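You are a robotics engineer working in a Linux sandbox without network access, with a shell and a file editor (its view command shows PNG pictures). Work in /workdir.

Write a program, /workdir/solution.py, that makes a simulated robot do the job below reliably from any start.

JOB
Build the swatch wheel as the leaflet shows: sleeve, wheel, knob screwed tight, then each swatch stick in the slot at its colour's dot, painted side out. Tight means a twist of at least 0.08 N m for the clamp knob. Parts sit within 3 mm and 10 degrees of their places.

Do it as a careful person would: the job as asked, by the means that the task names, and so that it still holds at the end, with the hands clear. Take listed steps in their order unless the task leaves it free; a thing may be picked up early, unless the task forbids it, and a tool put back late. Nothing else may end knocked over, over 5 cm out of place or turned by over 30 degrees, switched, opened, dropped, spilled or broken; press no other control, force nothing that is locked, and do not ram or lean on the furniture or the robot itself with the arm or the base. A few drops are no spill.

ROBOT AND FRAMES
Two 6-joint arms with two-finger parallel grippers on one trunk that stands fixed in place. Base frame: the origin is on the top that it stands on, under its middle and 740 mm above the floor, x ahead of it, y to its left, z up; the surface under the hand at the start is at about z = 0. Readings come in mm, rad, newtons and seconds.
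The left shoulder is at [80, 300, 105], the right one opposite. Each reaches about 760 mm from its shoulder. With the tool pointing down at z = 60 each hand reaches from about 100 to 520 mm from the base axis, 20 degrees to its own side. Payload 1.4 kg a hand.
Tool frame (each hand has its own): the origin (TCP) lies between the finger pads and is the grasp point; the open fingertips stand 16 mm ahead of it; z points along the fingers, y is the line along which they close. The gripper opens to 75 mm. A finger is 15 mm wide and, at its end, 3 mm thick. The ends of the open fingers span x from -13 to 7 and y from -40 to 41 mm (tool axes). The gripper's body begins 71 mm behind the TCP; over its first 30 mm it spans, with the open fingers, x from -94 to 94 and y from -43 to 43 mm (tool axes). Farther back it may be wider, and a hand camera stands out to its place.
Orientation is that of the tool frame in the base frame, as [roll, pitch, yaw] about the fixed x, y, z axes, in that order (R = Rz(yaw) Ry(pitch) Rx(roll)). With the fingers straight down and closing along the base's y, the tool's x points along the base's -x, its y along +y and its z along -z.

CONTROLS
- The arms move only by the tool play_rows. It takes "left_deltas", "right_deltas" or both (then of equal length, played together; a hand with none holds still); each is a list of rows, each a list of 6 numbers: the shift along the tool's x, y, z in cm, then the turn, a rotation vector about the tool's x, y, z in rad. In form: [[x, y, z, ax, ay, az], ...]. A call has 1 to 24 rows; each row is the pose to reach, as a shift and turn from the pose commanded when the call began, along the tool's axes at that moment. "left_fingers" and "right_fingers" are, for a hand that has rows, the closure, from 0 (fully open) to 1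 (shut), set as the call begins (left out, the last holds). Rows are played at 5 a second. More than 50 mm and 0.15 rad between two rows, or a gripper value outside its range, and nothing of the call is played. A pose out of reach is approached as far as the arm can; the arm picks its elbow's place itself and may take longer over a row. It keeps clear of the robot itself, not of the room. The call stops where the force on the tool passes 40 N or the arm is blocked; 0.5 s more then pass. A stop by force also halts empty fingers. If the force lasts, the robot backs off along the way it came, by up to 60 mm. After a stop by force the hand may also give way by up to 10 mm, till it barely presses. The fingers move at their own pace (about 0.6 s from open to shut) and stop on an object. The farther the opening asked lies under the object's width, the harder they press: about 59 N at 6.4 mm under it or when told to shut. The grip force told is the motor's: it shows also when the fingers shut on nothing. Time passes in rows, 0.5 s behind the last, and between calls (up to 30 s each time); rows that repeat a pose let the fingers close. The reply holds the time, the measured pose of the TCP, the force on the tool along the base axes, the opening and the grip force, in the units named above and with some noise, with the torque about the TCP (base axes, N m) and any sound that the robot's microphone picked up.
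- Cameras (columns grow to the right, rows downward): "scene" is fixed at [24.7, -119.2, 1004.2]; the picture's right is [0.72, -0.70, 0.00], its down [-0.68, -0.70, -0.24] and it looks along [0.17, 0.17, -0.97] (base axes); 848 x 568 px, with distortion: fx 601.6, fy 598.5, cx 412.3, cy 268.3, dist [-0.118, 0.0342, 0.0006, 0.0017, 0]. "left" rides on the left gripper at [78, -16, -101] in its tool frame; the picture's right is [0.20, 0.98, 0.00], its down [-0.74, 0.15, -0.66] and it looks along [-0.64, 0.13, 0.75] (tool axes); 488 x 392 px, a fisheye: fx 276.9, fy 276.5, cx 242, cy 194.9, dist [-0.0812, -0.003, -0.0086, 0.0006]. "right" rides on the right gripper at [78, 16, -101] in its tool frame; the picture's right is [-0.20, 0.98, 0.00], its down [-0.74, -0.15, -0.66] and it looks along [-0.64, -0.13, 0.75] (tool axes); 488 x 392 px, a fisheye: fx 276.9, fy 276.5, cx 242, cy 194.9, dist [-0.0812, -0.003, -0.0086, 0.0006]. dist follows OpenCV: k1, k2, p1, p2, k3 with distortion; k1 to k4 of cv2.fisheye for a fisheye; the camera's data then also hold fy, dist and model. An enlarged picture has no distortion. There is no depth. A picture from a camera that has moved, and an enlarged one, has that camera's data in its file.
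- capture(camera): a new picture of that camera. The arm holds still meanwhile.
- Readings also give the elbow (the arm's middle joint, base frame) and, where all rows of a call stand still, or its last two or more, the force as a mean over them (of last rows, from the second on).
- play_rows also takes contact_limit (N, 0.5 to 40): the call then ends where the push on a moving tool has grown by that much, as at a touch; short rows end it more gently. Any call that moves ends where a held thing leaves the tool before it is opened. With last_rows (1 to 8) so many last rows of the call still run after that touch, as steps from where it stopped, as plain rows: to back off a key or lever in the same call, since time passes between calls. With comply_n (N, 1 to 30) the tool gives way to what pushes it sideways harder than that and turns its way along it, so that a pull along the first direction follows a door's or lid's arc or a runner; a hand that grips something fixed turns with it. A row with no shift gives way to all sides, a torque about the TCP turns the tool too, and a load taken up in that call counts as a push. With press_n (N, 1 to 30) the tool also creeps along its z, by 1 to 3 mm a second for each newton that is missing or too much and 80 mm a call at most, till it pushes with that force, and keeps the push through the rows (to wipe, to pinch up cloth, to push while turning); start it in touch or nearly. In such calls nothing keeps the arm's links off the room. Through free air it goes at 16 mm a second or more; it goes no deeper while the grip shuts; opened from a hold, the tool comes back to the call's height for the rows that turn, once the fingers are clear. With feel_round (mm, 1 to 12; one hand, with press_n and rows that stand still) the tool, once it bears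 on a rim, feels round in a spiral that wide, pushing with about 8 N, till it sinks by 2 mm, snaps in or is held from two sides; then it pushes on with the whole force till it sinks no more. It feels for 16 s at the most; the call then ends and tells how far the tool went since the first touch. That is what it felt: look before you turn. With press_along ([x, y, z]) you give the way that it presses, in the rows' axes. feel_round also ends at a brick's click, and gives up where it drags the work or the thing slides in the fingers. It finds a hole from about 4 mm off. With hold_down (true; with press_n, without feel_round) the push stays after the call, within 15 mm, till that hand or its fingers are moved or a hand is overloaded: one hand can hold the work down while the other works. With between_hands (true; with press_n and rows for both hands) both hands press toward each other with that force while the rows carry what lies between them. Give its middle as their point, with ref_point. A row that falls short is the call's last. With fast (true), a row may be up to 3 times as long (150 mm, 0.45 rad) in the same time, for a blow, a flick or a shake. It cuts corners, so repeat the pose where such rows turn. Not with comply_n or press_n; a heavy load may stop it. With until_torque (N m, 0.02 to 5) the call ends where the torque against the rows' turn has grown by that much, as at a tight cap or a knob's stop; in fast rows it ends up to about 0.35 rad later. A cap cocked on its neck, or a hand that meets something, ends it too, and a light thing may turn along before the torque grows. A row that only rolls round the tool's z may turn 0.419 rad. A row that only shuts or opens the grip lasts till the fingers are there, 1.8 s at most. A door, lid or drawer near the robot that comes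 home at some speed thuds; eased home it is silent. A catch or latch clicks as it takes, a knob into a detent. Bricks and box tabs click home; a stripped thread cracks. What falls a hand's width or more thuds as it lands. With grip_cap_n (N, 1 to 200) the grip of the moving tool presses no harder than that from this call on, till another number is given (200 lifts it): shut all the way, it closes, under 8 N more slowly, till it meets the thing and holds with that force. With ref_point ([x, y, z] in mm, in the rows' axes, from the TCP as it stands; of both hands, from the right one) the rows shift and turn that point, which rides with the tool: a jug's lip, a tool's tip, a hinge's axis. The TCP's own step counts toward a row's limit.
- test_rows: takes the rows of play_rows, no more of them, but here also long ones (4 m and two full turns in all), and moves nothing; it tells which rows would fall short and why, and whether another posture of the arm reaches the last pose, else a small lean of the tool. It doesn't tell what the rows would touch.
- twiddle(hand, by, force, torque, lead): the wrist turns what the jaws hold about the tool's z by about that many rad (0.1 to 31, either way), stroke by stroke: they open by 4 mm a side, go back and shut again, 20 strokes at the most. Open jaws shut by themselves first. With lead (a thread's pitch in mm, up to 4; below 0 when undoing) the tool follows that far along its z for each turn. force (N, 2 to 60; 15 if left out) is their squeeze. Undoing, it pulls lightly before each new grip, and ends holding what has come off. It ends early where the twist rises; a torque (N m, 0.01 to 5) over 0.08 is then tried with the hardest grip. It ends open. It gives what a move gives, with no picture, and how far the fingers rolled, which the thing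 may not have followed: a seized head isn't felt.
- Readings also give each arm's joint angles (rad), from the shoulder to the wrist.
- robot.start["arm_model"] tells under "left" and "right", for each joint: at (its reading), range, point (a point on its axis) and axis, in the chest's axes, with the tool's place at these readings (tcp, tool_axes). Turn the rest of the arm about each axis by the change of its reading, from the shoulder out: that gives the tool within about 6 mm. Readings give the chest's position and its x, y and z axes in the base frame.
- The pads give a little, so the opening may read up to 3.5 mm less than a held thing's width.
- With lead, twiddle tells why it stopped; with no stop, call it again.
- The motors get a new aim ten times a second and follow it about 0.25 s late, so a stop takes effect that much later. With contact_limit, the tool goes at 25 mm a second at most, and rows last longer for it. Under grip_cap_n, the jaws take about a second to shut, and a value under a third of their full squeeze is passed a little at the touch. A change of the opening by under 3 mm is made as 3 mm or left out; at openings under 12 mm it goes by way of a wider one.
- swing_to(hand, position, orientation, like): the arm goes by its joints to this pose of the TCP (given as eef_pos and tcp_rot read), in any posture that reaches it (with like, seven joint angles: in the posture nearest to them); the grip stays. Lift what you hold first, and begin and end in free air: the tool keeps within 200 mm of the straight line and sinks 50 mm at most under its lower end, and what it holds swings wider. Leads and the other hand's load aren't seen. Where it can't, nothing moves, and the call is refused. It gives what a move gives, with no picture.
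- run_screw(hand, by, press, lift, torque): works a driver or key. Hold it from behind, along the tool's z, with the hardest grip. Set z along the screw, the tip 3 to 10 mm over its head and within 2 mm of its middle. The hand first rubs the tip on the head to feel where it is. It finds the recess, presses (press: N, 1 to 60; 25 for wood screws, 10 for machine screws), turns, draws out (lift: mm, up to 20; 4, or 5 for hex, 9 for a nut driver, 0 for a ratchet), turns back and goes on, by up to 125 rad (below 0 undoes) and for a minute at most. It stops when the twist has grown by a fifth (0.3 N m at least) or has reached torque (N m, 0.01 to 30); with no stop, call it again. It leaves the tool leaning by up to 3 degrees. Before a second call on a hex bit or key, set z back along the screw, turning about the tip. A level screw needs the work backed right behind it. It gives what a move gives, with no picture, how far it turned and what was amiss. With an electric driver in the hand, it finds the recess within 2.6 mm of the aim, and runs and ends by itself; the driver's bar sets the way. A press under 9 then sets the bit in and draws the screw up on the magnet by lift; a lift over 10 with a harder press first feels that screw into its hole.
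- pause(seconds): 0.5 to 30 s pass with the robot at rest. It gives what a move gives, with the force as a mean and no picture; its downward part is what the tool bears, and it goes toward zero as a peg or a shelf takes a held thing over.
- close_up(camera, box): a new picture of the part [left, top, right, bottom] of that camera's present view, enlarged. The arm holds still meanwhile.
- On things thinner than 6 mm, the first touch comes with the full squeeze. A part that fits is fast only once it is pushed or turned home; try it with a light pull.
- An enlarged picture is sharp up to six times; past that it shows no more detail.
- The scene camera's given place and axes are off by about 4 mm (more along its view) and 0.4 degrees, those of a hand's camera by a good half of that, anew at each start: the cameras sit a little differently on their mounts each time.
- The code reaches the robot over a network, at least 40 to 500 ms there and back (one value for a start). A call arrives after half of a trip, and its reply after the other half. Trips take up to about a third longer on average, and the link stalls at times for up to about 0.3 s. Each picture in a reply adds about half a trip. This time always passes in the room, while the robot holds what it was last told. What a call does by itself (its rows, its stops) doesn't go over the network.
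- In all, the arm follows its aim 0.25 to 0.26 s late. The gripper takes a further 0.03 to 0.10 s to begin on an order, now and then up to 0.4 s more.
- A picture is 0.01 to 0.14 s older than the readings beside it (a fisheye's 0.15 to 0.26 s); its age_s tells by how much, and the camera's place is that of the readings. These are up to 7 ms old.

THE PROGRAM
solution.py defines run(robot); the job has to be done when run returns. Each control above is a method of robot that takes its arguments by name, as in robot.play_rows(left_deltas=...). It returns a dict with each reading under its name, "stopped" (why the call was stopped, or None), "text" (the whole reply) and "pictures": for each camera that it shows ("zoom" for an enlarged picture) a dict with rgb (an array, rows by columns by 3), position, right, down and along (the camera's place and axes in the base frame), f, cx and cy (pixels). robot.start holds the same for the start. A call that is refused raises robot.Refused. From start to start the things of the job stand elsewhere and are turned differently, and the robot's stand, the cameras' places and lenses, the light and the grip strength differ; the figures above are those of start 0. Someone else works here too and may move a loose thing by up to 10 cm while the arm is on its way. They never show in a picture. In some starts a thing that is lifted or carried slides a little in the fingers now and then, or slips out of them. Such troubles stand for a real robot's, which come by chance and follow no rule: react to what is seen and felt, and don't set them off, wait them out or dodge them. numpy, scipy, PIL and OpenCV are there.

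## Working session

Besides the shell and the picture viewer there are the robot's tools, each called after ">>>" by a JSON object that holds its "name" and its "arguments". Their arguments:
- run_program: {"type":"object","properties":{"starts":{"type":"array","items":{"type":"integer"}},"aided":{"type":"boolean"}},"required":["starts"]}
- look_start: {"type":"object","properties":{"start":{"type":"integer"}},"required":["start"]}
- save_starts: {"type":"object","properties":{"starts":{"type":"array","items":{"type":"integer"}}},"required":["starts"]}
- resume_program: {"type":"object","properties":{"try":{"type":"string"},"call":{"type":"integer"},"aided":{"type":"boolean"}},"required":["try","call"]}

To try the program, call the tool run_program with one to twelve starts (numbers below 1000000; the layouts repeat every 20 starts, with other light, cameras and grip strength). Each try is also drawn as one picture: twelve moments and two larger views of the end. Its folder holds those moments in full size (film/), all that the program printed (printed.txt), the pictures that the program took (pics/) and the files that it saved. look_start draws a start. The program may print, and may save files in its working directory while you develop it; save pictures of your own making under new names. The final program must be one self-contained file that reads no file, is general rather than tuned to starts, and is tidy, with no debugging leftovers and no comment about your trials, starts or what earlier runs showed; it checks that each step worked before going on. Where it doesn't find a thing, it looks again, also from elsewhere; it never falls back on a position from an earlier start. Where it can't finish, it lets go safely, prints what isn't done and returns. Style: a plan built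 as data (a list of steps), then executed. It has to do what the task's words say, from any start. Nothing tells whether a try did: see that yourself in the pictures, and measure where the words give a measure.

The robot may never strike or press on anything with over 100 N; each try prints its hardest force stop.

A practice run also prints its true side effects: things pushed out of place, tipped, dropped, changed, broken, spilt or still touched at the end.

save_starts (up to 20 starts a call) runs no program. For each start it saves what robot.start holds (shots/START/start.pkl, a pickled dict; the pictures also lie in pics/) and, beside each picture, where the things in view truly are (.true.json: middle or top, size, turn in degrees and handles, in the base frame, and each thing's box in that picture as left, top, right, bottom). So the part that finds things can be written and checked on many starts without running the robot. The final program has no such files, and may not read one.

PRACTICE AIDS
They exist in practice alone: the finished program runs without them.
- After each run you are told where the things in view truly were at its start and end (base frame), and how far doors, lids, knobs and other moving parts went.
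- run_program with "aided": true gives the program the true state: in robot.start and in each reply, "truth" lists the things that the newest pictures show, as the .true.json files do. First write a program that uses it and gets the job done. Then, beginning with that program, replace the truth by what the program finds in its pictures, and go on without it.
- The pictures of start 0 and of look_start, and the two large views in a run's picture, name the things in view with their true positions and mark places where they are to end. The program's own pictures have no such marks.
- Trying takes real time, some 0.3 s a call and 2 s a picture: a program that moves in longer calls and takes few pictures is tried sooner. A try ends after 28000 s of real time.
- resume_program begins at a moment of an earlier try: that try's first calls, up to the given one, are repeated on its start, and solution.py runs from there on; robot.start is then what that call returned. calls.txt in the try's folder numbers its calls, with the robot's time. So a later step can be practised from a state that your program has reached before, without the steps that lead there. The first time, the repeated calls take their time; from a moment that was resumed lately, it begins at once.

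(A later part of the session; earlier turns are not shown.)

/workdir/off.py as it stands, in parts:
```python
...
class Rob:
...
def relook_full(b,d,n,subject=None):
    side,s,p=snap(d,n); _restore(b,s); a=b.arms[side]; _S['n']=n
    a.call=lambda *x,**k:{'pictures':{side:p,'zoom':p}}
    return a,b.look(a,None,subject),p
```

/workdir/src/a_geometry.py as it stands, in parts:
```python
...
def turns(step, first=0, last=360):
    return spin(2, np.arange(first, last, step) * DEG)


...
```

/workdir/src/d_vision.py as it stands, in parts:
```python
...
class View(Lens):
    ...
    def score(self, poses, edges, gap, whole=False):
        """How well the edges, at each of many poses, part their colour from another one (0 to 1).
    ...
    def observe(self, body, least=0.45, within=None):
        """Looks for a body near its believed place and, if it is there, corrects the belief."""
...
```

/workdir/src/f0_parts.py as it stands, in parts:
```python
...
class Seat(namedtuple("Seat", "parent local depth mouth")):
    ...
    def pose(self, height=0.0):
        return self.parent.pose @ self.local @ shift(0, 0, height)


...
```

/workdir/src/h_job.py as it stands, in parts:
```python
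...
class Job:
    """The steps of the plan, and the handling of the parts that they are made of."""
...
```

```bash
cd /workdir && cat src/f2_scout.py src/g0_planner.py
```

```text
# ------------------------------------------------------------------------------------------- scout

def from_about(azimuth, elevation):
    """A dislike for the directions to the eye that stray from this one."""
    toward = (spin(2, azimuth * DEG) @ spin(1, -elevation * DEG))[:3, 0]
    return lambda eyes: 3 * (1 - eyes @ toward)


def lying(step, length, thickness):
    """The poses of a part on its side, with its middle over the origin."""
    return turns(step) @ shift(length / 2, 0, thickness / 2) @ spin(1, -90 * DEG)


def propped():
    """The poses, on the foot, of a wheel that leans on the post or has stuck on it."""
    heading, tilt, aside = grid(np.arange(0, 360, 10) * DEG, np.arange(15, 76, 7) * DEG, (-24, -12, 0, 12, 24))
    slope = np.minimum(POST_TOP / np.sin(tilt), 2 * WHEEL_RADIUS)
    leaning = spin(2, heading) @ shift(5, aside, slope * np.sin(tilt)) @ spin(1, tilt) @ shift(slope - WHEEL_RADIUS)
    stuck = shift(0, 0, np.arange(POST_TOP, FOOT_TOP + SLEEVE_HEIGHT, -6))
    return (np.vstack([leaning, stuck])[:, None] @ turns(10)).reshape(-1, 4, 4)


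NONE = np.zeros((0, 4, 4))
Stances = namedtuple("Stances", "step upright tumbled")  # how a thing may rest; the step of the search in mm
STANCES = {
    "board": Stances(12, turns(3, -90, 90), NONE), "foot": Stances(6, turns(15), NONE),
    "wheel": Stances(7, turns(10), NONE), "sleeve": Stances(3, turns(360), lying(15, 50, 21.8)),
    "knob": Stances(3, turns(360), lying(20, 18, 28.8)),
    **dict.fromkeys(PAINTS, Stances(5, NONE, np.vstack([lying(10, 74, 2.8) @ face for face in turns(180)])))}

LOOKOUTS = [  # hand, middle of the view, azimuth and elevation of the eye, what is looked for
    ("left", (340, 210), 170, 62, ("wheel", "foot", "board")),
    ("left", (290, 110), 110, 62, ("wheel", "foot", "board")),
    ("right", (320, 130), 250, 55, ("wheel", "foot")),
    ("right", (350, -170), 180, 62, ("sleeve", "knob")),
]
HEAD, SHANK = (block([1.4], (-2.5, 0, 2.5), z) for z in ((50, 54, 58, 62, 66), (16, 20, 24)))  # points on a stick


def within(body, points):
    inner = apply(inv(body.pose), points)
    return np.min([solid.heights(inner).max(1) for solid in body.shape.solids], 0)


class Scout:
    """Finds the things on the table: at the start, and whenever one is not where it was."""

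    def __init__(self, bench):
        self.bench = bench

    def ground(self, body, step, anywhere):
        """The points on which a body may rest: on the board, or else also on table, foot and wheel."""
        bench = self.bench
        flat = block(np.arange(150, min(520, bench.leaflet), step), np.arange(-380, 420, step), [0])
        if not bench.board.known:
            return flat + BOARD_TOP * Z
        levels = [flat] if anywhere else []
        for support, top in ((bench.board, 0), (bench.foot, FOOT_TOP), (bench.wheel, DISC_TOP))[:3 if anywhere else 1]:
            if support.known:
                level = flat + (support.pose[2, 3] + top) * Z
                levels.append(level[within(support, level - 3 * Z) < 0])
        points = np.vstack(levels)
        for other in bench.things:
            if other.known and other is not body:
                points = points[within(other, points + 5 * Z) > 3]
        return points

    def recall(self, view, part):
        """Looks for a part in the seat that it has come from, and in the one that it was bound for."""
        haunts = part.haunts
        for seat in haunts:
            if seat.parent.known:
                part.rest(seat)
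                if view.observe(part, 0.6):
                    return
        part.forget()
        part.haunts = haunts

    def spot(self, view, body, anywhere):
        """Looks for a body all over a picture. A wheel on the foot stands in for the foot."""
        bench = self.bench
        marker, offset = (bench.wheel, bench.wheel.local) if bench.wheel.parent is body else (body, np.eye(4))
        step, upright, tumbled = STANCES[marker.name]
        points = self.ground(body, step, anywhere)
        seen = apply(inv(view.camera.pose), points)
        points = points[view.inside(view.pixels(seen), -100) & (norm(seen, axis=1) < (420 if anywhere else np.inf))]
        stances = np.vstack([upright, tumbled]) if anywhere else upright
        places = (shift(*points.T)[:, None] @ stances @ offset).reshape(-1, 4, 4)
        if anywhere and body is bench.wheel and bench.foot.known:
            places = np.vstack([places, bench.foot.pose @ propped()])
            places = places[seen_from(places, view.camera.pose[:3, 3])[:, 2] > 60]  # with the dots in sight
        for _ in range(4 if anywhere else 1):
            view.blank([other for other in bench.bodies if not {other, other.parent} & view.missed])
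            place, score = view.search(marker, places, step, anywhere)
            view.blank([])
            if score < 0.12 or self.verify(view, body, marker, place, offset, anywhere):
                return
            places = places[norm((places - place)[:, :3, 3], axis=1) > 45]

    def verify(self, view, body, marker, place, offset, anywhere):
        """Takes a body to be where the search has put its marker, if the marker's edges fit there."""
        bench, step = self.bench, STANCES[marker.name].step
        swing, tilt = np.array([step, 0.1]) / marker.shape.radius / DEG
        askew = anywhere and (place[2, 2] < 0.99 or body is bench.wheel)  # it may rest on another thing
        height, tilt = (5.0, 8.0) if askew else (0.15, tilt)
        cell = spread((step, step, height), (tilt, tilt, swing))
        body.attach(None, place @ inv(offset), cell * (8, 8, 1, 1, 1, 4), offset @ marker.level(place))
        if marker in (bench.foot, bench.wheel):
            nearer = view.fit(marker, inv(view.camera.pose) @ place, scatter(cell))[0]
            body.local = view.search(marker, place @ twist(nearer) @ turns(3), 2)[0] @ inv(offset)
        view.bodies = bench.bodies
        near = scatter(np.maximum(cell, spread(4, 3)), marker.level(place))
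        if not view.observe(marker, 0.8 if body in (bench.board, *bench.sticks) else 0.6, near):
            body.forget()
        elif body is bench.board:
            bench.leaflet = min(bench.leaflet, body.pose[0, 3] + BOARD_SIZE[0] / 2)
        return body.known

    def confirm(self, arm, part):
        """Looks at a part that has been found lying about once more, enlarged and from another side."""
        sight = unit((arm.camera.pose - part.pose)[:3, 3])
        with suppress(Setback):
            self.bench.face(arm, part.points, lambda eyes: 8 * (eyes @ sight - 0.75) ** 2 + 1 - eyes @ part.up)
        view = self.bench.look(arm, part.points, part)
        if not view.observe(part, 0.6):
            part.forget()
        elif part in self.bench.sticks:
            head, shank = (np.median(tone(view.colours_at(apply(part.pose, face))), 0) for face in (HEAD, SHANK))
            painted = norm(head - shank - tone(PAINTS[part.name]) + tone(BEIGE)) < norm(head - shank)
            if painted != (seen_from(part.pose, arm.camera.pose[:3, 3])[0] > 0):
                part.attach(None, part.pose @ spin(2, np.pi), spread(3, 3))

    def balance(self, arm, view):
        """Learns a camera's colour cast from the bare plastic of the wheel."""
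        points = apply(self.bench.wheel.pose, circle(31, DISC_TOP, 48))
        pixels = view.pixels(apply(inv(arm.camera.pose), points))
        clear = view.inside(pixels) & ~hidden(arm.camera.pose[:3, 3], points, view.bodies)
        if clear.sum() > 15:
            arm.cast = arm.cast * np.median(view.colours(pixels[clear]), axis=0) / PLASTIC

    def sweep(self, side, middle, azimuth, elevation, names, anywhere=False):
        """Looks from one place for those of these things that are missing."""
        bench = self.bench
        arm = bench.arms[side]
        patch = block(*np.add.outer(middle, (-70, 0, 70)), [BOARD_TOP])
        bench.face(arm, patch, from_about(azimuth, elevation), (260, 320, 380))
        view = bench.look(arm)
        for finger in arm.fingers:
            view.observe(finger, 0.7)
        for name in names:
            body = next(thing for thing in bench.things if thing.name == name)
            if body.local is None and anywhere:
                self.recall(view, body)
            if body.local is None:
                self.spot(view, body, anywhere)
                if anywhere and body.known:
                    self.confirm(arm, body)
        if "wheel" in names and bench.wheel in view.shown and not anywhere:
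            self.balance(arm, view)

    def find(self, body):
        """Looks for one thing from many places, first round where it was last seen."""
        last = body.points.mean(0) if len(body.points) else (330, 0)
        x, y = np.clip(last[:2], (200, -300), (430, 330))
        near, far, aside = ("left", "right", 70) if y > 0 else ("right", "left", -70)
        places = [(near, (x, y), 180, 65), (near, (x, y), 180 - aside, 55), (far, (x, y), 180 + aside, 55),
                  *((side, (300, s * y), 180, 65) for y in (60, 230) for side, s in (("left", 1), ("right", -1)))]
        for place in places:
            with suppress(Setback):
                self.sweep(*place, [body.name], isinstance(body, Part))
            if body.known:
                return
        raise Setback(f"the {body.name} is not to be seen")

    def survey(self):
        """Finds the board, the foot and the parts of the stack."""
        bench = self.bench
        for lookout in LOOKOUTS:
            with suppress(Setback):
                self.sweep(*lookout)
        for body in bench.things:
            if body.local is None and body not in bench.sticks:
                self.find(body)

    def read_racks(self):
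        """Tells the sticks in the racks apart by their paint, judged against their bare shanks."""
        bench, tones = self.bench, []
        for rack, arm in zip(bench.racks, bench.arms.values()):
            front = np.arctan2(rack.pose[1, 0], rack.pose[0, 0]) / DEG
            bench.face(arm, np.vstack([*apply(rack.pose @ RACK_SLOTS, HEAD), rack.points]), from_about(front, 39))
            view = bench.look(arm)
            if rack not in view.shown:
                bench.lose(bench.board)
                raise Setback("a rack is not where it should be")
            paint, bare = (tone(view.colours_at(apply(rack.pose @ RACK_SLOTS, face))) for face in (HEAD, SHANK))
            tones += list(np.median(paint, 1) - np.median(bare, (0, 1)))
        differences = tone(list(PAINTS.values()))[:, None] - tones
        misfits = norm((differences - differences.mean((0, 1))) / (0.3, 0.25, 0.25), axis=-1)
        sticks, slots = linear_sum_assignment(misfits ** 2)
        if misfits[sticks, slots].max() > 4:
            raise Setback("the colours of the sticks are not clear")
        for stick, slot in zip(sticks, slots):
            bench.sticks[stick].rest(bench.rack_seats[slot])

    def unseen(self, sticks):
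        """Looks at the wheel from several sides. Gives those of these seated sticks that never show."""
        bench, left = self.bench, set(sticks)
        for side, azimuth in (("left", 130), ("right", 230), ("left", 80), ("right", 280)):
            points = apply(bench.wheel.pose, rod(75, 0, 75, 8))
            with suppress(Setback):
                bench.face(bench.arms[side], points, from_about(azimuth, 45), (240, 300))
                view = bench.look(bench.arms[side], points)
                for stick in [stick for stick in sticks if stick in left and view.exposes(stick)]:
                    broadside = abs(unit(seen_from(stick.pose, view.camera.pose[:3, 3]))[0]) > 0.2
                    if broadside and view.observe(stick, 0.55):
                        left.remove(stick)
            if not left:
                break
        return left


# ----------------------------------------------------------------------------------------- planner

class Planner:
    """Chooses arm and grip for a part, and where to set it down between if no one grip will do."""

    LEG = 1.6  # the cost of carrying a part once more
    RELAY = 15.0  # the cost of laying it down elsewhere and finding it anew

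    def __init__(self, bench):
        self.bench, self.arms = bench, list(bench.arms.values())

    def effort(self, arm, part, seat, ways):
        """For each of a part's spins in a seat and each grip: how hard it is to work there."""
        tools = (seat.pose() @ part.spins[:, None] @ np.array([g.pose for g in ways])).reshape(-1, 4, 4)
        openings = np.tile([g.opening for g in ways], len(part.spins))
        angles = arm.aim(shift(0, 0, np.array([0, seat.depth + 12]))[:, None] @ tools)
        margin = arm.chain.margin(angles).min(0) / DEG - 1
        points = self.bench.obstacles(arm, [part], other_hand=False)
        points = points[norm(points - seat.pose()[:3, 3], axis=1) < 300]
        ground = min(BOARD_TOP, apply(seat.pose(), part.shape.points)[:, 2].min())
        room = np.zeros(len(tools))
        for opening in set(openings[margin > 1]):
            k = np.nonzero((margin > 1) & (openings == opening))[0]
            raised = (shift(0, 0, np.linspace(0, seat.depth + 20, 3))[:, None] @ tools[k]).reshape(-1, 4, 4)
            room[k] = self.bench.clearance(arm, raised, points, opening, False, ground).reshape(3, -1).min(0)
        reach = norm((seat.pose() - arm.chain.root)[:2, 3])
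        cost = (2.5 / np.maximum(margin, 1) + 3 / np.maximum(room, 0.5) + (reach / 650) ** 4
                + (angles[0, :, 5] / 5) ** 2 + arm.reluctance(angles[1]))
        return np.where(room > 0.5, cost, np.inf).reshape(len(part.spins), -1)

    def table(self, part, seat):
        """The least effort in a seat, for each arm and grip."""
        return np.array([self.effort(arm, part, seat, part.grips).min(0) for arm in self.arms])

    def free_spots(self, part, radius):
        """Places on the board with this much room round them."""
        board = self.bench.board
        points = self.bench.obstacles(self.arms[0], [part], other_hand=False)
        return [spot for spot in shift(*grid(np.arange(-60, 61, 40), np.arange(-240, 241, 60)))
                if (np.abs(spot[:2, 3]) + radius < BOARD_SIZE / 2).all()
                and norm((points - (board.pose @ spot)[:3, 3])[:, :2], axis=1).min() > radius + 20]

    def spare_seats(self, part):
        """Where a part may wait: a stick either way round in a free slot, others on the board."""
        bench = self.bench
        if part in bench.sticks:
            taken = [stick.pose[:3, 3] for stick in bench.sticks if stick.known and stick is not part]
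            free = [seat for seat in bench.rack_seats + bench.wheel_seats
                    if norm(taken - seat.pose()[:3, 3], axis=1).min() > 8]
            return [seat._replace(local=seat.local @ turn) for seat in free for turn in turns(180)]
        spots = self.free_spots(part, norm(part.shape.points[:, :2], axis=1).max())
        return [Seat(bench.board, spot @ turn, 0.0, 0.0)
                for spot in spots for turn in turns(360 if len(part.spins) > 1 else 60)]

    def prospects(self, part, goal, spare):
        """The seats to go by, the goal first, with their tables and the cost of going on from each."""
        seats = [goal] + (self.spare_seats(part) if spare else [])
        tables = np.array([self.table(part, seat) for seat in seats])
        liking = np.array([g.cost for g in part.grips])
        legs = (tables[:, None] + tables + liking).min((2, 3)) + self.LEG
        legs += np.array([[self.LEG * (seat.parent in self.bench.racks)] for seat in seats])  # hard to aim at
        values = np.r_[0, np.full(len(seats) - 1, np.inf)]
        for _ in range(2):
            values = np.minimum(values, (legs + values).min(1))
        return seats, tables + liking, values

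    def onward(self, part, goal, spare):
        """For each arm and grip, the cost of bringing a part that is held so to its goal."""
        _, tables, values = self.prospects(part, goal, spare)
        return (tables + values[:, None, None]).min(0)

    def choose_grip(self, part, goal):
        """The arm, the spin of the part and the grip with which to take it from where it is."""
        here = part.seat if part.seat and part.sunk else Seat(part, np.eye(4), 0.0, 0.0)
        efforts = np.array([self.effort(arm, part, here, part.grips) for arm in self.arms])
        efforts += self.bench.whim(efforts.shape)
        costs = efforts + self.onward(part, goal, False)[:, None]
        if costs.min() > 1.8 * self.LEG:
            relays = np.array([self.RELAY + grip.cost for grip in part.grips]) + (np.inf if part.sunk else 0)
            costs = efforts + np.minimum(self.onward(part, goal, True), relays)[:, None]
        if not np.isfinite(costs.min()):
            raise Setback(f"no grip on the {part.name} leads to its place")
        arm, turn, grip = np.unravel_index(np.argmin(costs), costs.shape)
        return self.arms[arm], part.spins[turn], part.grips[grip]

    def choose_seat(self, arm, part, goal):
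        """Where to take a part as it now lies in the hand, and its spin there; None if nowhere will do."""
        grip = part.grip._replace(pose=inv(part.local))
        for spare in (False, True):
            seats, _, values = self.prospects(part, goal, True) if spare else ([goal], None, np.zeros(1))
            costs = np.array([self.effort(arm, part, seat, [grip])[:, 0] for seat in seats]) + values[:, None]
            costs += self.bench.whim(costs.shape)
            if costs.min() < 1.8 * self.LEG:
                break
        seat, turn = np.unravel_index(np.argmin(costs), costs.shape)
        return (seats[seat], part.spins[turn]) if np.isfinite(costs.min()) else None

    def choose_spot(self, arm, part, goal):
        """The tool pose that lays a part on the board as it is tilted in the hand, handy to take up again."""
        bench = self.bench
        bottom = np.r_[part.points.mean(0)[:2], min(body.points[:, 2].min() for body in arm.bodies) - 1]
        spots = bench.board.pose @ np.reshape(self.free_spots(part, part.shape.radius), (-1, 1, 4, 4))
        tools = (spots @ turns(30) @ shift(*-bottom) @ arm.tool.pose).reshape(-1, 4, 4)
        room = bench.clearance(arm, tools, bench.obstacles(arm, other_hand=False), part.grip.opening)
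        ease = np.minimum(arm.chain.margin(arm.aim(tools)) / DEG, 4 * room)
        if ease.max(initial=0) < 2:
            raise Setback(f"there is no room to lay the {part.name} down")
        tools = bench.random.permutation(tools[ease > ease.max() / 2])[:60]
        seats = [Seat(bench.board, local, 0.0, 0.0) for local in inv(bench.board.pose) @ tools @ part.local]
        costs = np.array([self.table(part, seat) for seat in seats]) + self.onward(part, goal, True)
        return tools[np.argmin(costs.min((1, 2)))]

    def choose_stroke(self, knob, seat):
        """The arm and grip that turn a knob farthest in one call, and the knob's spins along that stroke."""
        spins, strokes = turns(7.5), []
        for arm in self.arms:
            for grip in knob.grips:
                angles = arm.aim(seat.pose() @ spins @ grip.pose)
                order = np.argsort(angles[:, 5])
                for run in np.split(order, np.nonzero(arm.chain.margin(angles[order]) < 4 * DEG)[0]):
                    spare = max(0, len(run) - 25) // 2
                    strokes.append((len(run) - 20 * grip.cost, arm, grip, spins[run[1 + spare:][:24]]))
        return max(strokes, key=lambda stroke: stroke[0])[1:]
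```

```bash
cd /workdir && grep -n -v "    ok rack" runs/024_start106/log.txt | sed -n '/DROP wheel/,$p' | cut -c1-170 | head -90
```

```text
126: 54 DROP wheel [315.8 63.4 177.5 0.6 0.3 15.5]
127: 55 l play_ 4 [315.1 64.4 213.2 180.0 15.8 120.2] w 39.4 F [-3.7 2.3 -3.8] 
128: 56 l play_ 4 [314.7 64.0 213.9 180.0 15.8 120.1] w 0.0 F [-0.7 0.4 0.0] 
129: 56 SETBACK a held thing has left the tool
130: 57 l play_ 4 [314.6 64.1 213.7 180.0 15.8 120.1] w 60.1 F [-0.3 1.4 -0.6] 
131: 58 l play_ 6 [337.2 43.1 259.1 177.5 23.3 119.2] w 60.1 F [-3.0 2.8 -4.4] 
132: 59 l swing 0 [337.2 43.1 259.5 177.5 23.2 119.2] w 60.1 F [0.7 0.2 0.0] 
133: 60 r swing 0 [268.1 -356.4 237.6 -179.9 25.0 164.6] w 49.9 F [-1.5 -0.3 -1.7] 
134: 61 l play_ 9 [162.3 95.8 222.3 -178.7 26.1 165.5] w 74.9 F [1.4 -0.3 2.7] 
135: 62 l PIC 
136: 62    ok foot n153 s0.83 x1 [0.2 -1.0 1.0 -0.2 0.0 0.1]
139: 62    ok finger n53 s1.00 x0 [0.0 -0.3 -0.1 -0.0 -0.0 -0.0]
140: 62    ok finger n53 s1.00 x0 [0.1 0.2 -0.0 -0.0 -0.0 -0.0]
141: 62    FAIL wheel n331 s0.11 x5 [0.2 -0.1 -1.4 1.1 3.9 -1.0]
142: 62       search wheel 108540 score 0.12 [326.1 53.7 72.4 -49.8 32.7 4.7] 2.0s
143: 62       search wheel 120 score 0.16 [307.0 50.7 75.5 58.1 -15.5 154.2] 0.0s
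144: 62    ok wheel n329 s0.66 x0 [1.2 0.2 1.4 -0.8 0.5 -0.0]
145: 63 l play_ 10 [296.6 99.8 202.2 179.8 17.9 105.2] w 74.9 F [-1.7 -0.1 -0.9] 
146: 64 l PIC [128, 0, 324, 196]
148: 64    ok wheel n323 s0.91 x11 [0.5 -1.5 0.7 0.7 0.3 1.1]
149: 64 PLAN grip wheel left open 60 q [-20.0 24.0 81.0 86.0 32.0 -77.0] tilt 35 0.0s
150: 65 l play_ 20 [337.1 95.8 113.7 176.6 -33.7 -121.7] w 60.1 F [4.7 -1.5 0.7] 
151: 66 l PIC [101, 0, 393, 291]
154: 66    ok wheel n290 s0.92 x3 [0.4 -0.0 1.5 0.4 0.1 0.1]
155: 67 l play_ 7 [323.1 76.5 98.1 176.5 -34.3 -120.5] w 60.1 F [4.0 -0.4 1.6] 
156: 68 l play_ 2 [321.1 76.6 97.5 175.9 -34.7 -120.1] w 60.1 F [-1.1 0.2 -0.3] 
157: 69 l play_ 2 [322.5 76.2 97.0 176.4 -34.6 -120.4] w 60.1 F [-1.5 0.5 0.0] 
158: 70 l PIC [81, 0, 409, 328]
161: 70    ok wheel n247 s0.89 x3 [-0.1 0.3 1.2 0.3 -0.1 0.1]
162: 71 l play_ 4 [322.6 77.4 96.9 176.4 -34.3 -120.7] w 31.2 F [-1.0 -0.3 -0.1] T [-0.01, 0.01, 0.0] G 51.2 
163: 72 l play_ 4 [324.6 79.0 114.4 176.2 -33.2 -120.8] w 31.2 F [-0.3 0.3 -2.6] 
164: 72 PLAN seat foot goal [291.3 30.3 71.5 -0.1 0.1 0.2] q [-45.0 10.0 83.0 72.0 21.0 55.0] 0.0s
165: 73 l play_ 13 [291.2 65.5 189.0 -153.7 -1.4 154.9] w 31.2 F [-0.7 0.7 -3.1] 
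166: 74 l play_ 12 [292.3 35.1 164.7 -178.3 24.2 76.6] w 31.2 F [3.6 -2.6 0.1] off [-0.9 1.4 59.0 0.7 1.4 0.7] 
167: 75 r play_ 13 [372.1 -112.9 226.6 179.7 33.3 -106.4] w 74.9 F [-4.2 -1.4 -3.6] 
168: 76 l PIC [79, 0, 409, 329]
169: 76    ok foot n22 s0.87 x6 [-0.2 -2.5 0.2 -0.2 0.0 -0.0]
170: 76    ok wheel n250 s0.88 x0 [0.2 0.9 0.3 0.4 0.0 0.3]
171: 77 r PIC [272, 0, 444, 171]
172: 77    ok foot n113 s0.96 x1 [0.5 1.1 -0.7 0.1 0.0 -0.1]
174: 77    ok wheel n299 s0.90 x2 [0.6 -0.6 0.5 0.1 0.0 0.2]
175: 78 l play_ 2 [288.6 35.9 154.7 178.3 26.0 74.1] w 31.2 F [1.6 -0.9 0.8] off [-2.9 1.6 49.4 -1.5 -1.1 -0.0] 
176: 79 l play_ 2 [289.7 35.1 154.5 177.7 26.1 73.1] w 31.2 F [0.7 -1.0 -1.2] off [-1.5 0.7 49.1 -1.7 -1.6 -0.8] 
177: 80 l PIC [79, 0, 410, 330]
178: 80    ok foot n24 s0.88 x2 [0.9 0.0 0.2 0.0 -0.0 0.0]
179: 80    ok wheel n251 s0.88 x0 [-0.0 -0.0 -0.1 -0.0 0.1 -0.1]
180: 81 r PIC [274, 0, 438, 164]
181: 81    ok foot n113 s0.95 x2 [-0.2 0.6 -1.0 0.0 0.0 -0.0]
183: 81    ok wheel n296 s0.89 x1 [-0.1 -0.8 0.4 0.0 -0.1 0.0]
184: 82 l play_ 2 [290.9 34.0 156.7 176.9 26.4 73.3] w 31.2 F [0.6 0.0 -1.8] off [-0.0 -0.6 51.4 -2.2 -2.3 -0.2] 
185: 83 l play_ 2 [289.7 35.3 155.0 177.1 26.2 73.3] w 31.2 F [1.0 -1.9 -0.1] off [-1.3 0.8 49.7 -2.0 -2.1 -0.4] 
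186: 84 l play_ 2 [290.2 35.1 155.0 176.8 26.2 72.5] w 31.2 F [0.2 -0.4 -1.2] off [-0.6 0.6 49.7 -2.1 -2.4 -1.1] 
187: 85 l play_ 9 [291.7 33.5 134.8 -179.8 24.6 74.0] w 31.2 F [-2.5 1.7 1.4] off [-0.6 0.5 29.4 0.4 0.1 -1.0] 
188: 86 l play_ 5 [290.7 33.8 134.3 178.0 26.0 74.1] w 31.2 F [0.1 -0.5 8.5] off [-0.6 -0.4 29.0 -1.6 -1.4 0.1] 
189: 87 l play_ 8 [290.3 34.1 132.9 177.2 26.5 73.8] w 31.2 F [-1.2 3.6 16.9] off [-0.7 -0.5 27.6 -2.2 -2.0 0.1] 
190: 87 BLOCKED wheel 2
191: 88 l play_ 4 [288.7 35.6 143.4 177.9 26.1 74.1] w 31.2 F [-3.2 3.2 -4.0] off [-2.6 1.3 38.0 -1.7 -1.5 0.1] 
192: 89 l play_ 3 [287.9 36.3 154.3 178.1 26.0 74.2] w 31.2 F [-2.5 2.7 -4.5] off [-3.5 2.0 49.0 -1.6 -1.3 0.1] 
193: 90 l play_ 2 [289.3 35.1 154.3 177.6 26.2 74.0] w 31.2 F [-0.3 -0.4 -2.0] off [-1.9 0.7 49.0 -1.9 -1.7 0.1] 
194: 91 l play_ 2 [290.4 35.4 154.2 176.9 26.0 72.4] w 31.2 F [-1.6 1.3 -3.1] off [-0.5 1.0 48.9 -1.8 -2.3 -1.2] 
195: 92 l PIC [79, 0, 410, 330]
196: 92    ok foot n22 s0.78 x1 [-0.5 -1.5 -0.0 -0.1 0.1 -0.0]
197: 92    ok wheel n251 s0.88 x0 [-0.0 0.0 -0.0 0.0 0.0 -0.0]
198: 93 r PIC [273, 0, 438, 164]
199: 93    ok foot n113 s0.92 x4 [-0.1 -0.0 -0.8 0.0 0.0 -0.0]
201: 93    ok wheel n297 s0.88 x1 [0.4 -0.5 -0.1 0.0 -0.1 0.1]
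202: 94 l play_ 2 [291.1 34.2 154.7 177.1 26.4 73.7] w 31.2 F [-1.7 1.4 -2.5] off [0.1 0.0 49.3 -2.2 -2.1 0.1] 
203: 95 l play_ 2 [290.9 33.8 154.8 177.3 26.6 74.6] w 31.2 F [1.3 0.0 -0.1] off [-0.2 -0.5 49.5 -2.2 -1.9 0.8] 
204: 96 l play_ 2 [291.0 34.0 154.9 177.1 26.5 73.9] w 31.2 F [1.8 -1.5 0.0] off [-0.0 -0.2 49.5 -2.2 -2.1 0.3] 
205: 97 l play_ 2 [291.0 34.0 154.9 177.1 26.5 73.9] w 31.2 F [1.5 0.4 -1.5] off [-0.0 -0.3 49.5 -2.2 -2.1 0.3] 
206: 98 l play_ 2 [291.1 33.9 154.8 177.2 26.5 73.9] w 31.2 F [1.4 -0.9 -1.2] off [0.1 -0.3 49.5 -2.2 -2.1 0.3] 
207: 99 l play_ 8 [292.8 32.2 135.8 -179.6 24.9 75.3] w 31.2 F [-2.7 3.0 0.4] off [0.4 -0.6 30.3 0.1 0.3 0.3] 
208:100 l play_ 6 [291.6 33.1 135.0 178.1 26.1 74.3] w 31.2 F [1.2 1.3 8.6] off [0.2 -0.7 29.6 -1.6 -1.4 0.2] 
209:101 l play_ 8 [291.1 33.6 133.6 177.3 26.4 73.9] w 31.2 F [-0.2 4.2 16.3] off [0.1 -0.6 28.2 -2.1 -1.9 0.2] 
210:101 BLOCKED wheel 2
211:102 l play_ 4 [290.3 34.1 145.6 177.6 26.3 74.0] w 31.2 F [-1.7 2.0 -3.4] off [-0.9 0.1 40.2 -1.9 -1.7 0.2] 
212:103 l play_ 2 [290.1 34.1 156.0 177.7 26.3 74.1] w 31.2 F [-2.1 1.2 -3.7] off [-1.1 0.1 50.6 -1.9 -1.6 0.2] 
213:104 l play_ 2 [291.1 34.1 155.1 177.4 26.0 73.2] w 31.2 F [-1.6 0.0 -2.1] off [-0.0 0.1 49.7 -1.8 -2.0 -0.5] 
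214:105 l PIC [79, 0, 410, 330]
215:105    ok foot n23 s0.82 x0 [-0.1 -0.6 0.4 -0.0 0.1 -0.0]
216:105    ok wheel n251 s0.88 x0 [-0.0 0.0 -0.0 0.0 0.1 -0.0]
217:106 r PIC [273, 0, 438, 165]
218:106    ok foot n113 s0.92 x1 [0.2 0.8 -0.7 0.0 0.0 -0.1]
220:106    ok wheel n297 s0.87 x1 [0.3 -0.4 1.1 -0.0 -0.1 0.2]
221:107 l play_ 2 [292.0 34.2 156.1 177.3 26.1 74.3] w 31.2 F [2.0 -1.3 -0.7] off [0.8 0.2 50.8 -1.8 -2.1 0.6] 
222:108 l play_ 2 [291.4 34.6 154.6 177.7 26.0 74.8] w 31.2 F [-0.3 0.8 -2.8] off [-0.0 0.8 49.3 -1.6 -1.7 0.9] 
223:109 l play_ 2 [291.7 34.5 154.6 177.5 26.0 74.4] w 31.2 F [0.4 -0.8 -2.0] off [0.3 0.6 49.3 -1.6 -1.9 0.6] 
224:110 l play_ 8 [293.2 32.3 135.9 -179.3 24.5 75.7] w 31.2 F [-2.0 1.3 0.8] off [0.4 -0.3 30.4 0.6 0.5 0.6] 
225:111 l play_ 6 [291.6 33.3 135.1 178.1 26.0 74.2] w 31.2 F [0.2 0.2 8.2] off [0.0 -0.4 29.7 -1.5 -1.4 0.2] 
226:112 l play_ 8 [291.0 33.2 133.6 177.2 26.6 73.6] w 31.2 F [-1.2 3.5 16.2] off [-0.3 -1.0 28.3 -2.3 -2.0 0.0] 
```

```bash
cd /workdir && cat src/d_vision.py
```

```text
# ------------------------------------------------------------------------------------------ vision

TONE = np.array([[1 / 3, 1.4, -0.7], [1 / 3, -1.4, -0.7], [1 / 3, 0, 1.4]])  # brightness and two hues


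def tone(rgb):
    return np.log(np.asarray(rgb, float) + 15) @ TONE


def contrast(change, outside, colour):
    """The strength of a change of tone, counted in full where it leads away from the colour."""
    away = tone(outside) - tone(colour)
    away[..., 0] -= np.clip(away[..., 0], -0.25, 0.25)
    return 0.75 * np.maximum((change * unit(away)).sum(-1), 0) + 0.25 * norm(change, axis=-1)


def showing(edges, eye):
    """Which edge samples show to one eye or to each of many."""
    a, b = (eye @ edges[:, k].T > (edges[:, k] * edges[:, 0]).sum(1) for k in (3, 4))
    return a != b


def hidden(eye, points, bodies):
    result = np.zeros(len(points), bool)
    for body in bodies:
        back = inv(body.pose)
        start, ends = apply(back, eye[None])[0], apply(back, points)
        for solid in body.shape.solids:
            result |= solid.hides(start, ends, body.halo)
    return result


class Lens:
    """The projection of a picture, from points in its camera's frame."""

    def __init__(self, picture):
        self.size = np.array(picture["rgb"].shape[1::-1])
        self.focal = np.array([picture["f"], picture.get("fy", picture["f"])])
        self.middle = np.array([picture["cx"], picture["cy"]])
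        self.fisheye = picture["dist"] if picture.get("model") == "fisheye" else None

    def pixels(self, points):
        across, depth = points[..., :2], points[..., 2:]
        if self.fisheye is None:
            return across / np.maximum(depth, 1e-3) * self.focal + self.middle
        radius = norm(across, axis=-1, keepdims=True) + 1e-9
        angle = np.minimum(np.arctan2(radius, depth), 1.4)
        bend = np.polyval([*self.fisheye[::-1], 1], angle * angle)
        return across * (angle * bend / radius) * self.focal + self.middle

    def inside(self, pixels, border=3):
        framed = ((pixels > border) & (pixels < self.size - 1 - border)).all(-1)
        if self.fisheye is None:
            return framed
        return framed & (norm(pixels - self.middle, axis=-1) < self.size[0] / 2 - border)


class View(Lens):
    """A picture from a camera, with the bodies that may hide each other in it."""

    def __init__(self, picture, camera, bodies, cast):
        super().__init__(picture)
        self.rgb = (picture["rgb"] / cast).astype(np.float32)
        self.camera, self.bodies, self.blurred = camera, bodies, {}
        self.shown, self.missed = set(), set()  # the bodies found, and those in plain sight that were not
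        self.free = np.ones(self.rgb.shape[:2], np.uint8)

    def colours(self, pixels, blur=1.0):
        blur = round(blur * 4) / 4
        if blur not in self.blurred:
            self.blurred[blur] = cv2.GaussianBlur(self.rgb, (0, 0), blur)
        places = np.clip(pixels, -9, 9999).reshape(-1, 2).astype(np.float32)
        rows = np.pad(places, ((0, 1000 - len(places) % 1000), (0, 0))).reshape(-1, 1000, 2)
        values = cv2.remap(self.blurred[blur], rows, None, cv2.INTER_LINEAR, borderMode=cv2.BORDER_REPLICATE)
        return values.reshape(-1, 3)[:len(places)].reshape(pixels.shape[:-1] + (3,))

    def colours_at(self, points):
        return self.colours(self.pixels(apply(inv(self.camera.pose), points)))

    def visible(self, body, pose):
        """The edge samples in sight of a body that has this pose in the camera's frame."""
        eye = inv(pose)[:3, 3]
        edges = body.shape.edges[showing(body.shape.edges, eye)]
        edges = edges[self.inside(self.pixels(apply(pose, edges[:, 0])))]
        for solid in body.shape.solids:
            edges = edges[~solid.hides(eye, edges[:, 0])]
        others = [other for other in self.bodies if other is not body and other.known]
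        return edges[~hidden(self.camera.pose[:3, 3], apply(body.pose, edges[:, 0]), others)]

    def extent(self, body):
        """About how many pixels of a body's edges are in sight."""
        pose = inv(self.camera.pose) @ body.pose
        pixels = self.pixels(apply(pose, self.visible(body, pose)[:, 0]))
        return 8 * len(np.unique(pixels // 8, axis=0))

    def exposes(self, body):
        """Whether a good part of a body should be in sight."""
        pose = inv(self.camera.pose) @ body.pose
        return len(self.visible(body, pose)) > 0.45 * showing(body.shape.edges, inv(pose)[:3, 3]).sum()

    def normals(self, points, tangents, outward):
        """The pixels of edge points, and the outward normals of the edges there."""
        pixels = self.pixels(points)
        ahead = unit(self.pixels(points + 0.1 * tangents) - pixels)
        side = np.sign((np.cross(points, tangents) * outward).sum(-1, keepdims=True))
        return pixels, side * ahead[..., ::-1] * (-1, 1)

    def score(self, poses, edges, gap, whole=False):
        """How well the edges, at each of many poses, part their colour from another one (0 to 1).

        For a whole outline, an edge counts only as far as one that faces the other way is there too.
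        """
        scores = []
        for batch in np.array_split(poses, 1 + len(poses) * len(edges) // 300000):
            shown = showing(edges, seen_from(batch, np.zeros(3)))
            i, k = np.nonzero(shown)
            turned = edges[k, :3] @ np.swapaxes(batch[i, :3, :3], 1, 2)
            pixels, normals = self.normals(turned[:, 0] + batch[i, :3, 3], turned[:, 1], turned[:, 2])
            inner, outer = (self.colours(pixels + s * gap * normals, max(1, gap / 3)) for s in (-1, 1))
            strength = contrast(tone(outer) - tone(inner), outer, edges[k, 5])
            likeness = 1 / (1 + (((tone(inner) - tone(edges[k, 5])) / (0.9, 0.4, 0.4)) ** 2).sum(1))
            column, row = np.clip(pixels, 0, self.size - 1).astype(int).T
            merit = strength / (strength + 0.15) * likeness * self.inside(pixels) * self.free[row, column]
            total, *lopsided = (np.bincount(i, merit * weight, len(batch)) for weight in (1, *normals.T))
            scores.append((total - whole * np.hypot(*lopsided)) / (shown.sum(1) + 1))
        return np.concatenate(scores)

    def trace(self, pose, edges, span):
        """Looks across each edge for up to span pixels. Gives the places found, normals and weights."""
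        pixels, normals = self.normals(apply(pose, edges[:, 0]), *(edges[:, k] @ pose[:3, :3].T for k in (1, 2)))
        step = max(0.5, span / 8)
        offsets = np.arange(-int(span / step) - 2, int(span / step) + 3) * step
        lines = pixels[:, None] + offsets[:, None] * normals[:, None]
        aside = (normals[:, ::-1] * (-1.5, 1.5))[:, None]
        blur = max(0.75, step)
        colours = sum(self.colours(lines + s * aside, blur) for s in (-1, 0, 1)) / 3
        change = (colours[:, 2:] - colours[:, :-2]) / (colours.mean(1, keepdims=True) + 15) @ TONE
        outside = self.colours(lines[:, 1:-1] + 2 * blur * normals[:, None], blur)
        strength = contrast(change, outside, edges[:, None, 5])[:, 1:-1]
        size = norm(change, axis=-1)
        strength *= (size[:, 1:-1] >= size[:, :-2]) & (size[:, 1:-1] > size[:, 2:])
        rows, best = np.arange(len(edges)), np.argmax(strength * np.exp(-(offsets[2:-2] / span) ** 2), 1)
        a, b, c = (size[rows, best + k] for k in range(3))
        found = offsets[best + 2] + step * np.clip((a - c) / np.minimum(2 * (a - 2 * b + c), -1e-6), -0.5, 0.5)
        return pixels + found[:, None] * normals, normals, np.clip(strength[rows, best] / 0.04, 0, 1) ** 2

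    def slopes(self, pose, edges, normals):
        """How many pixels each edge moves outward with each part of a twist of the body."""
        steps = spread(0.01, 0.01)
        moved = self.pixels(apply(pose @ twist(np.diag(steps)), edges[:, 0]))
        return ((moved - self.pixels(apply(pose, edges[:, 0]))) * normals).sum(-1).T / steps

    def fit(self, body, guess, prior, within=None):
        """Fits a body's pose. Gives the twist from the guess, its covariance and the share of edges found."""
        edges, offset = self.visible(body, guess), np.zeros(6)
        expected = len(edges)
        if expected < 12:
            return offset, prior, 0.0
        root = np.linalg.cholesky(prior if within is None else inv(inv(prior) + inv(within)))
        random = np.random.default_rng(0)
        doubt = np.percentile(norm(self.slopes(guess, edges, self.trace(guess, edges, 2)[1]) @ root, axis=1), 80)
        width = 1.6
        while doubt * width > 2.5:
            tries = offset + width * random.normal(size=(1200, 6)) @ root.T
            tries[0] = offset
            scores = self.score(guess @ twist(tries), edges[::1 + len(edges) // 90],
                                np.clip(doubt * width / 3, 1.5, 7))
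            offset = tries[np.argmax(scores - 0.004 * ((tries @ inv(root).T) ** 2).sum(1))]
            width /= 2.5
        stiffness = np.pad(inv(prior), (0, 1))
        stiffness[6, 6] = 1 / 0.5 ** 2
        state = np.r_[offset, 0.0]  # the seventh unknown lets the whole outline swell
        for span in (np.clip(3 * doubt, 3, 6), 3, 2):
            edges = self.visible(body, guess @ twist(state[:6]))
            if len(edges) < 12:
                return np.zeros(6), prior, 0.0
            found, normals, weights = self.trace(guess @ twist(state[:6]), edges, span)
            slopes = np.c_[self.slopes(guess @ twist(state[:6]), edges, normals), np.ones(len(edges))]
            for reach in span * np.array([0.7, 0.5, 0.4]):
                pixels = self.pixels(apply(guess @ twist(state[:6]), edges[:, 0]))
                misses = ((pixels - found) * normals).sum(1) + state[6]
                trust = weights / (1 + (misses / reach) ** 2) ** 2
                trust *= min(1, 60 / (trust.sum() + 1e-9)) / 0.6 ** 2
                information = slopes.T @ (slopes * trust[:, None]) + stiffness
                state -= np.linalg.solve(information, slopes.T @ (trust * misses) + stiffness @ state)
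        return state[:6], inv(information)[:6, :6], weights @ (np.abs(misses) < 1.2) / max(len(edges), 0.8 * expected)

    def observe(self, body, least=0.45, within=None):
        """Looks for a body near its believed place and, if it is there, corrects the belief."""
        belief = body.belief
        jacobian = body.freedom[:, None] * adjoint(inv(body.pose)) @ (body.jacobian() - self.camera.jacobian())
        ray = np.r_[seen_from(body.pose, self.camera.pose[:3, 3]), 0, 0, 0] * body.misfit[3]
        prior = jacobian @ belief.covariance @ jacobian.T + np.outer(ray, ray) + scatter(body.misfit)
        step, posterior, share = self.fit(body, inv(self.camera.pose) @ body.pose, prior, within)
        found = share >= least + step @ inv(prior) @ step / 100
        if found:
            belief.correct(jacobian, prior, step, posterior)
            self.shown.add(body)
        elif self.exposes(body):
            self.missed.add(body)
        return found

    def observe_moved(self, body, *doubts):
        """Looks for a body once more, with these doubts (node, deviations, perhaps a frame) added."""
        before = body.belief.covariance.copy()
        for node, *doubt in doubts:
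            node.doubt(*doubt)
        found = self.observe(body, 0.6)
        if not found:
            body.belief.covariance = before
        return found

    def blank(self, bodies):
        """Leaves what these bodies cover, and nothing else, out of the scores."""
        self.free[:] = 1
        for body in bodies:
            for solid in body.shape.solids:
                points = apply(inv(self.camera.pose) @ body.pose, solid.points)
                if points[:, 2].min() > 10:
                    outline = cv2.convexHull(self.pixels(points).astype(np.int32))
                    cv2.fillConvexPoly(self.free, outline, 0)

    def search(self, body, places, coarseness, whole=False):
        """The best of many places for a body, and its score. They lie about coarseness mm apart."""
        poses = inv(self.camera.pose) @ places
        centres = apply(poses, body.shape.centre[None])[:, 0]
        order = np.nonzero(self.inside(self.pixels(centres), -100 * (body.shape.radius > 200)))[0]
        if not len(order):
            return None, 0.0
        gap = np.clip(0.7 * coarseness * self.focal[0] / np.median(norm(centres[order], axis=1)), 1.5, 7)
        edges = np.random.default_rng(0).permutation(body.shape.edges)
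        while True:
            count = max(12, 1200000 // len(order))
            scores = self.score(poses[order], edges[:count], gap, whole)
            if count >= len(edges):
                return places[order[np.argmax(scores)]], scores.max()
            order = order[np.argsort(-scores)[:len(order) // 12]]
```

```bash
cd /workdir && cat src/b_shapes.py | sed -n 60,175p; cat off.py; cat tmp/srch2.py
```

```text
        hidden = norm(eye + along[:, None] * rays - self.centre, axis=1) < self.radius + halo
        if hidden.any():
            a, b = self.heights(eye) + 0.25 - halo, self.heights(points[hidden]) + 0.25 - halo
            cut = a / (a - b + 1e-9)
            enter = np.where(a > 0, np.where(b < 0, cut, 2), 0).max(1)
            hidden[hidden] = (0 < enter) & (enter < np.where((a <= 0) & (b > 0), cut, 1).min(1))
        return hidden


class Shape:
    """Convex solids and the marks on them, with points spread over them for clearance tests."""

    def __init__(self, solids, marks=(), spacing=6.0):
        self.solids = solids
        self.edges = np.vstack([s.edges for s in solids] + list(marks))
        for solid in solids:
            self.edges = self.edges[solid.heights(self.edges[:, 0] + 0.3 * unit(self.edges[:, 2])
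                                                  + 0.2 * self.edges[:, 3]).max(1) > -0.05]
        points = np.vstack([s.points for s in solids] + [m[:, 0] for m in marks])
        self.points = points[np.unique(np.round(points / spacing), axis=0, return_index=True)[1]]
        self.centre = (points.min(0) + points.max(0)) / 2
        self.radius = norm(points - self.centre, axis=1).max()
        self.height = points[:, 2].max()


PAINTS = {
    "red": (165, 35, 42), "orange": (205, 90, 35), "yellow": (205, 165, 35), "green": (42, 112, 60),
    "teal": (42, 122, 132), "blue": (38, 52, 175), "purple": (88, 42, 128), "pink": (220, 125, 160),
    "brown": (112, 62, 42), "black": (40, 38, 40), "white": (212, 205, 205), "grey": (100, 100, 108)}
PLASTIC, STEEL, FELT, BEIGE = (166, 166, 174), (150, 150, 155), (112, 150, 126), (190, 170, 145)
SHADE, RUBBER = (70, 70, 74), (48, 48, 48)

BOARD_TOP, BOARD_SIZE = 8.0, np.array([257.6, 626.6])
FOOT_TOP, POST_SHOULDER, THREAD_START, POST_TOP = 14.0, 97.6, 103.0, 110.0
THREAD_TURNS = 6.5
SLEEVE_HEIGHT, DISC_TOP, HUB_TOP, RACK_TOP, SLOT_FLOOR = 50.0, 14.0, 34.0, 11.0, 3.0
RACKS = shift(-103, np.array([207, -207])) @ spin(2, np.pi)  # on the board
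RACK_SLOTS = shift(0, 34.0 * (np.arange(6) - 2.5))
WHEEL_SPOKES = spin(2, np.pi + np.arange(12) * 30 * DEG)
WHEEL_RADIUS, SLOT_RADIUS = 77.5, 62.0
WHEEL_SLOTS = WHEEL_SPOKES @ shift(SLOT_RADIUS, 0, SLOT_FLOOR)


def board_shape():
    corners = block(*np.outer(BOARD_SIZE / 2 - 9.6, [-1, 1]), [0])
    return Shape([Solid(np.vstack([rod(9.6, -BOARD_TOP, 0, 12, x, y) for x, y, _ in corners]), FELT, 10)])


def foot_shape():
    """The arrow points along -x; the flat of the post faces +x."""
    arrow = [(x, y, z) for x, y in ((-52, 0), (-32, 9), (-32, -9)) for z in (FOOT_TOP + 0.5, 15)]
    post = np.vstack([rod(5.85, FOOT_TOP, 94.5, 24), circle(4.3, POST_SHOULDER, 24)])
    post[:, 0] = np.minimum(post[:, 0], 4.1)
    return Shape([Solid(rod(54.6, 0, 11, 72), None, 8),
                  Solid(np.vstack([circle(54.6, 11, 72), circle(52, FOOT_TOP, 72)]), STEEL, 8),
                  Solid(arrow, PAINTS["red"], 1.5), Solid(post, STEEL),
                  Solid(np.vstack([rod(2.9, POST_SHOULDER, 108.3, 16), circle(1.8, POST_TOP, 16)]), STEEL, 3)], spacing=8)


def rack_shape():
    return Shape([Solid(block((-11.9, 11.9), (-100.2, 100.2), (0, RACK_TOP)), PLASTIC, 3)], spacing=12)


def wheel_shape():
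    """The red dot lies toward -x, as the foot's arrow does."""
    label = np.array([(77.9, -8.1, 3.1), (77.9, 8.1, 3.1), (77.9, 8.1, 12.2), (77.9, -8.1, 12.2)])
    marks = []
    for spoke, paint in zip(WHEEL_SPOKES, PAINTS.values()):
        marks.append(mark(apply(spoke, circle(7.65, 14.6, 20, 47)), Z, paint))
        marks.append(mark(apply(spoke, label), unit(spoke[:3, 0] - 0.4 * Z), paint))
    return Shape([Solid(rod(WHEEL_RADIUS, 0, DISC_TOP, 60), PLASTIC, 14), Solid(rod(15.7, DISC_TOP, HUB_TOP), None, 8)],
                 marks, 10)


def sleeve_shape():
    return Shape([Solid(rod(10.9, 0, SLEEVE_HEIGHT), (185, 185, 185))])


def knob_shape():
    return Shape([Solid(np.vstack([rod(14.4, 0, 14.8), circle(12.8, 16), circle(6, 18)]), (35, 35, 38), 3)])


def stick_shape(paint):
    """The origin is at the tip, z runs to the head, and x leaves the painted side."""
    profile = [(48, 7.3), (49.7, 7.9), (62.5, 7.9), (71, 6.2), (73.4, 4.9)]
    outline = np.array([(-1.4, side * half, z) for z, half in profile for side in (-1, 1)])
    rim, dome = outline + 0.3 * X, block([1.4], (-4.2, 4.2), (49, 66))
    stripe = [(1.4, -5.55, 29.3), (1.4, 5.55, 29.3), (1.4, 5.55, 48), (1.4, -5.55, 48)]
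    shape = Shape([Solid(block((-1.4, 1.4), (-5.55, 5.55), (0, 48)), BEIGE, 1.5),
                   Solid(np.vstack([outline, rim]), BEIGE, 2.5), Solid(np.vstack([rim, dome]), paint, 2.5)],
                  [mark(stripe, X, paint, 2.5)], 5)
    _, y, z = shape.edges[:, 0].T
    shape.edges = shape.edges[(np.abs(z - 48.5) > 1) | (np.abs(y) > 6)]
    return shape


def finger_shape(side):
    """The origin is in the plane of the pad, with the tool's axes."""
    tip = [(6.1, 0, 16), (6.1, 2.8, 16), (-5.8, 0, 16), (-5.8, 2.8, 16)]
    knuckle = [(6.25, 0.6, -14), (6.25, 8.1, -14), (-31.4, 0.6, -14), (-31.4, 2.5, -14)]
    root = [(6.5, 0, -60), (6.5, 23, -48), (-95, 0, -60), (-92, 2.5, -48), (6.5, 20, -60)]
    shape = Shape([Solid(np.multiply(tip + knuckle, (1, side, 1)), RUBBER, 1.5),
                   Solid(np.multiply(knuckle + root, (1, side, 1)))], spacing=20)
    shape.edges = shape.edges[shape.edges[:, 0, 2] > -12]
    return shape


def palm_shape(side):
    lens = block((72, 99), (-17 * side - 14, -17 * side + 14), (-124, -96))
    return Shape([Solid(block((-97, 10), (-43, 43), (-85, -58)), None, 20),
                  Solid(rod(33, -200, -85, 12, -44), None, 25),
                  Solid(np.vstack([lens, block([-15], (-8, 8), (-160, -140))]), None, 25)], spacing=20)

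# offline helpers: exec this
import pickle,time,sys,os,glob
W='/workdir/'
for f in sorted(glob.glob(W+'src/*.py')): exec(open(f).read())
os.makedirs(W+'tmp',exist_ok=True); os.chdir(W+'tmp')
_r=globals().pop('run',None)
exec(open(W+'dev.py').read())
class Rob:
    Refused=KeyError
    def __init__(s,d): s.start=pickle.load(open(d+'/start.pkl','rb'))
def snaps(d): return sorted(int(os.path.basename(f)[1:-4]) for f in glob.glob(d+'/s[0-9]*.pkl'))
def snap(d,n):
    side,s,p=pickle.load(open(f'{d}/s{n:03d}.pkl','rb')); p['rgb']=cv2.imdecode(p['rgb'],1); return side,s,p
def relook(b,d,n):
    side,s,p=snap(d,n); _restore(b,s); a=b.arms[side]; a.follow(a.camera_reading(p)@inv(a.mount)); _S['n']=n
    return a,View(p,a.camera,b.bodies,a.cast),p
def relook_full(b,d,n,subject=None):
    side,s,p=snap(d,n); _restore(b,s); a=b.arms[side]; _S['n']=n
    a.call=lambda *x,**k:{'pictures':{side:p,'zoom':p}}
    return a,b.look(a,None,subject),p
exec(open('/workdir/off.py').read())
d='/workdir/runs/'+sys.argv[1]; job=Job(Rob(d)); b=job.bench
name=sys.argv[2]
for n in map(int,sys.argv[3:]):
    a,v,p=relook_full(b,d,n); part=b.parts[name]; part.forget(); t=time.time()
    job.scout.spot(v,part,True); print(n, _brief(part.pose) if part.known else None, round(time.time()-t,1))
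    if part.known:
        print('   mid',apply(part.pose,part.shape.centre[None])[0].round(), 'tilt', round(tilt_of(part.pose)/DEG))
        try:
            arm,sp,g=job.planner.choose_grip(part,job.goals[name]); T=part.pose@sp@g.pose; print('   grip',arm.side,np.degrees(arm.aim(T)).round(),g.cost)
        except Setback as e: print('   ',e)
_flush()
```

View /workdir/runs/024_start106/v064.jpg

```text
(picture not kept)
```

```bash
cd /workdir && cat > tmp/spin1.py <<'E'
exec(open('/workdir/off.py').read())
d='/workdir/runs/024_start106'; job=Job(Rob(d)); b=job.bench
for n in (64,66,76,77):
    a,v,p=relook_full(b,d,n,b.wheel); v.observe(b.wheel)
    poses=inv(v.camera.pose)@b.wheel.pose@turns(30)
    print(n, v.score(poses,b.wheel.shape.edges,2.0).round(2))
E
python3 tmp/spin1.py 2>&1 | tail -8
```

```text
64 [0.19 0.17 0.16 0.15 0.15 0.18 0.2  0.53 0.21 0.18 0.15 0.17]
66 [0.16 0.15 0.14 0.13 0.15 0.15 0.19 0.35 0.18 0.16 0.12 0.14]
76 [0.17 0.17 0.16 0.15 0.16 0.16 0.19 0.37 0.18 0.15 0.13 0.15]
77 [0.19 0.17 0.15 0.14 0.15 0.17 0.19 0.35 0.18 0.15 0.15 0.17]
```

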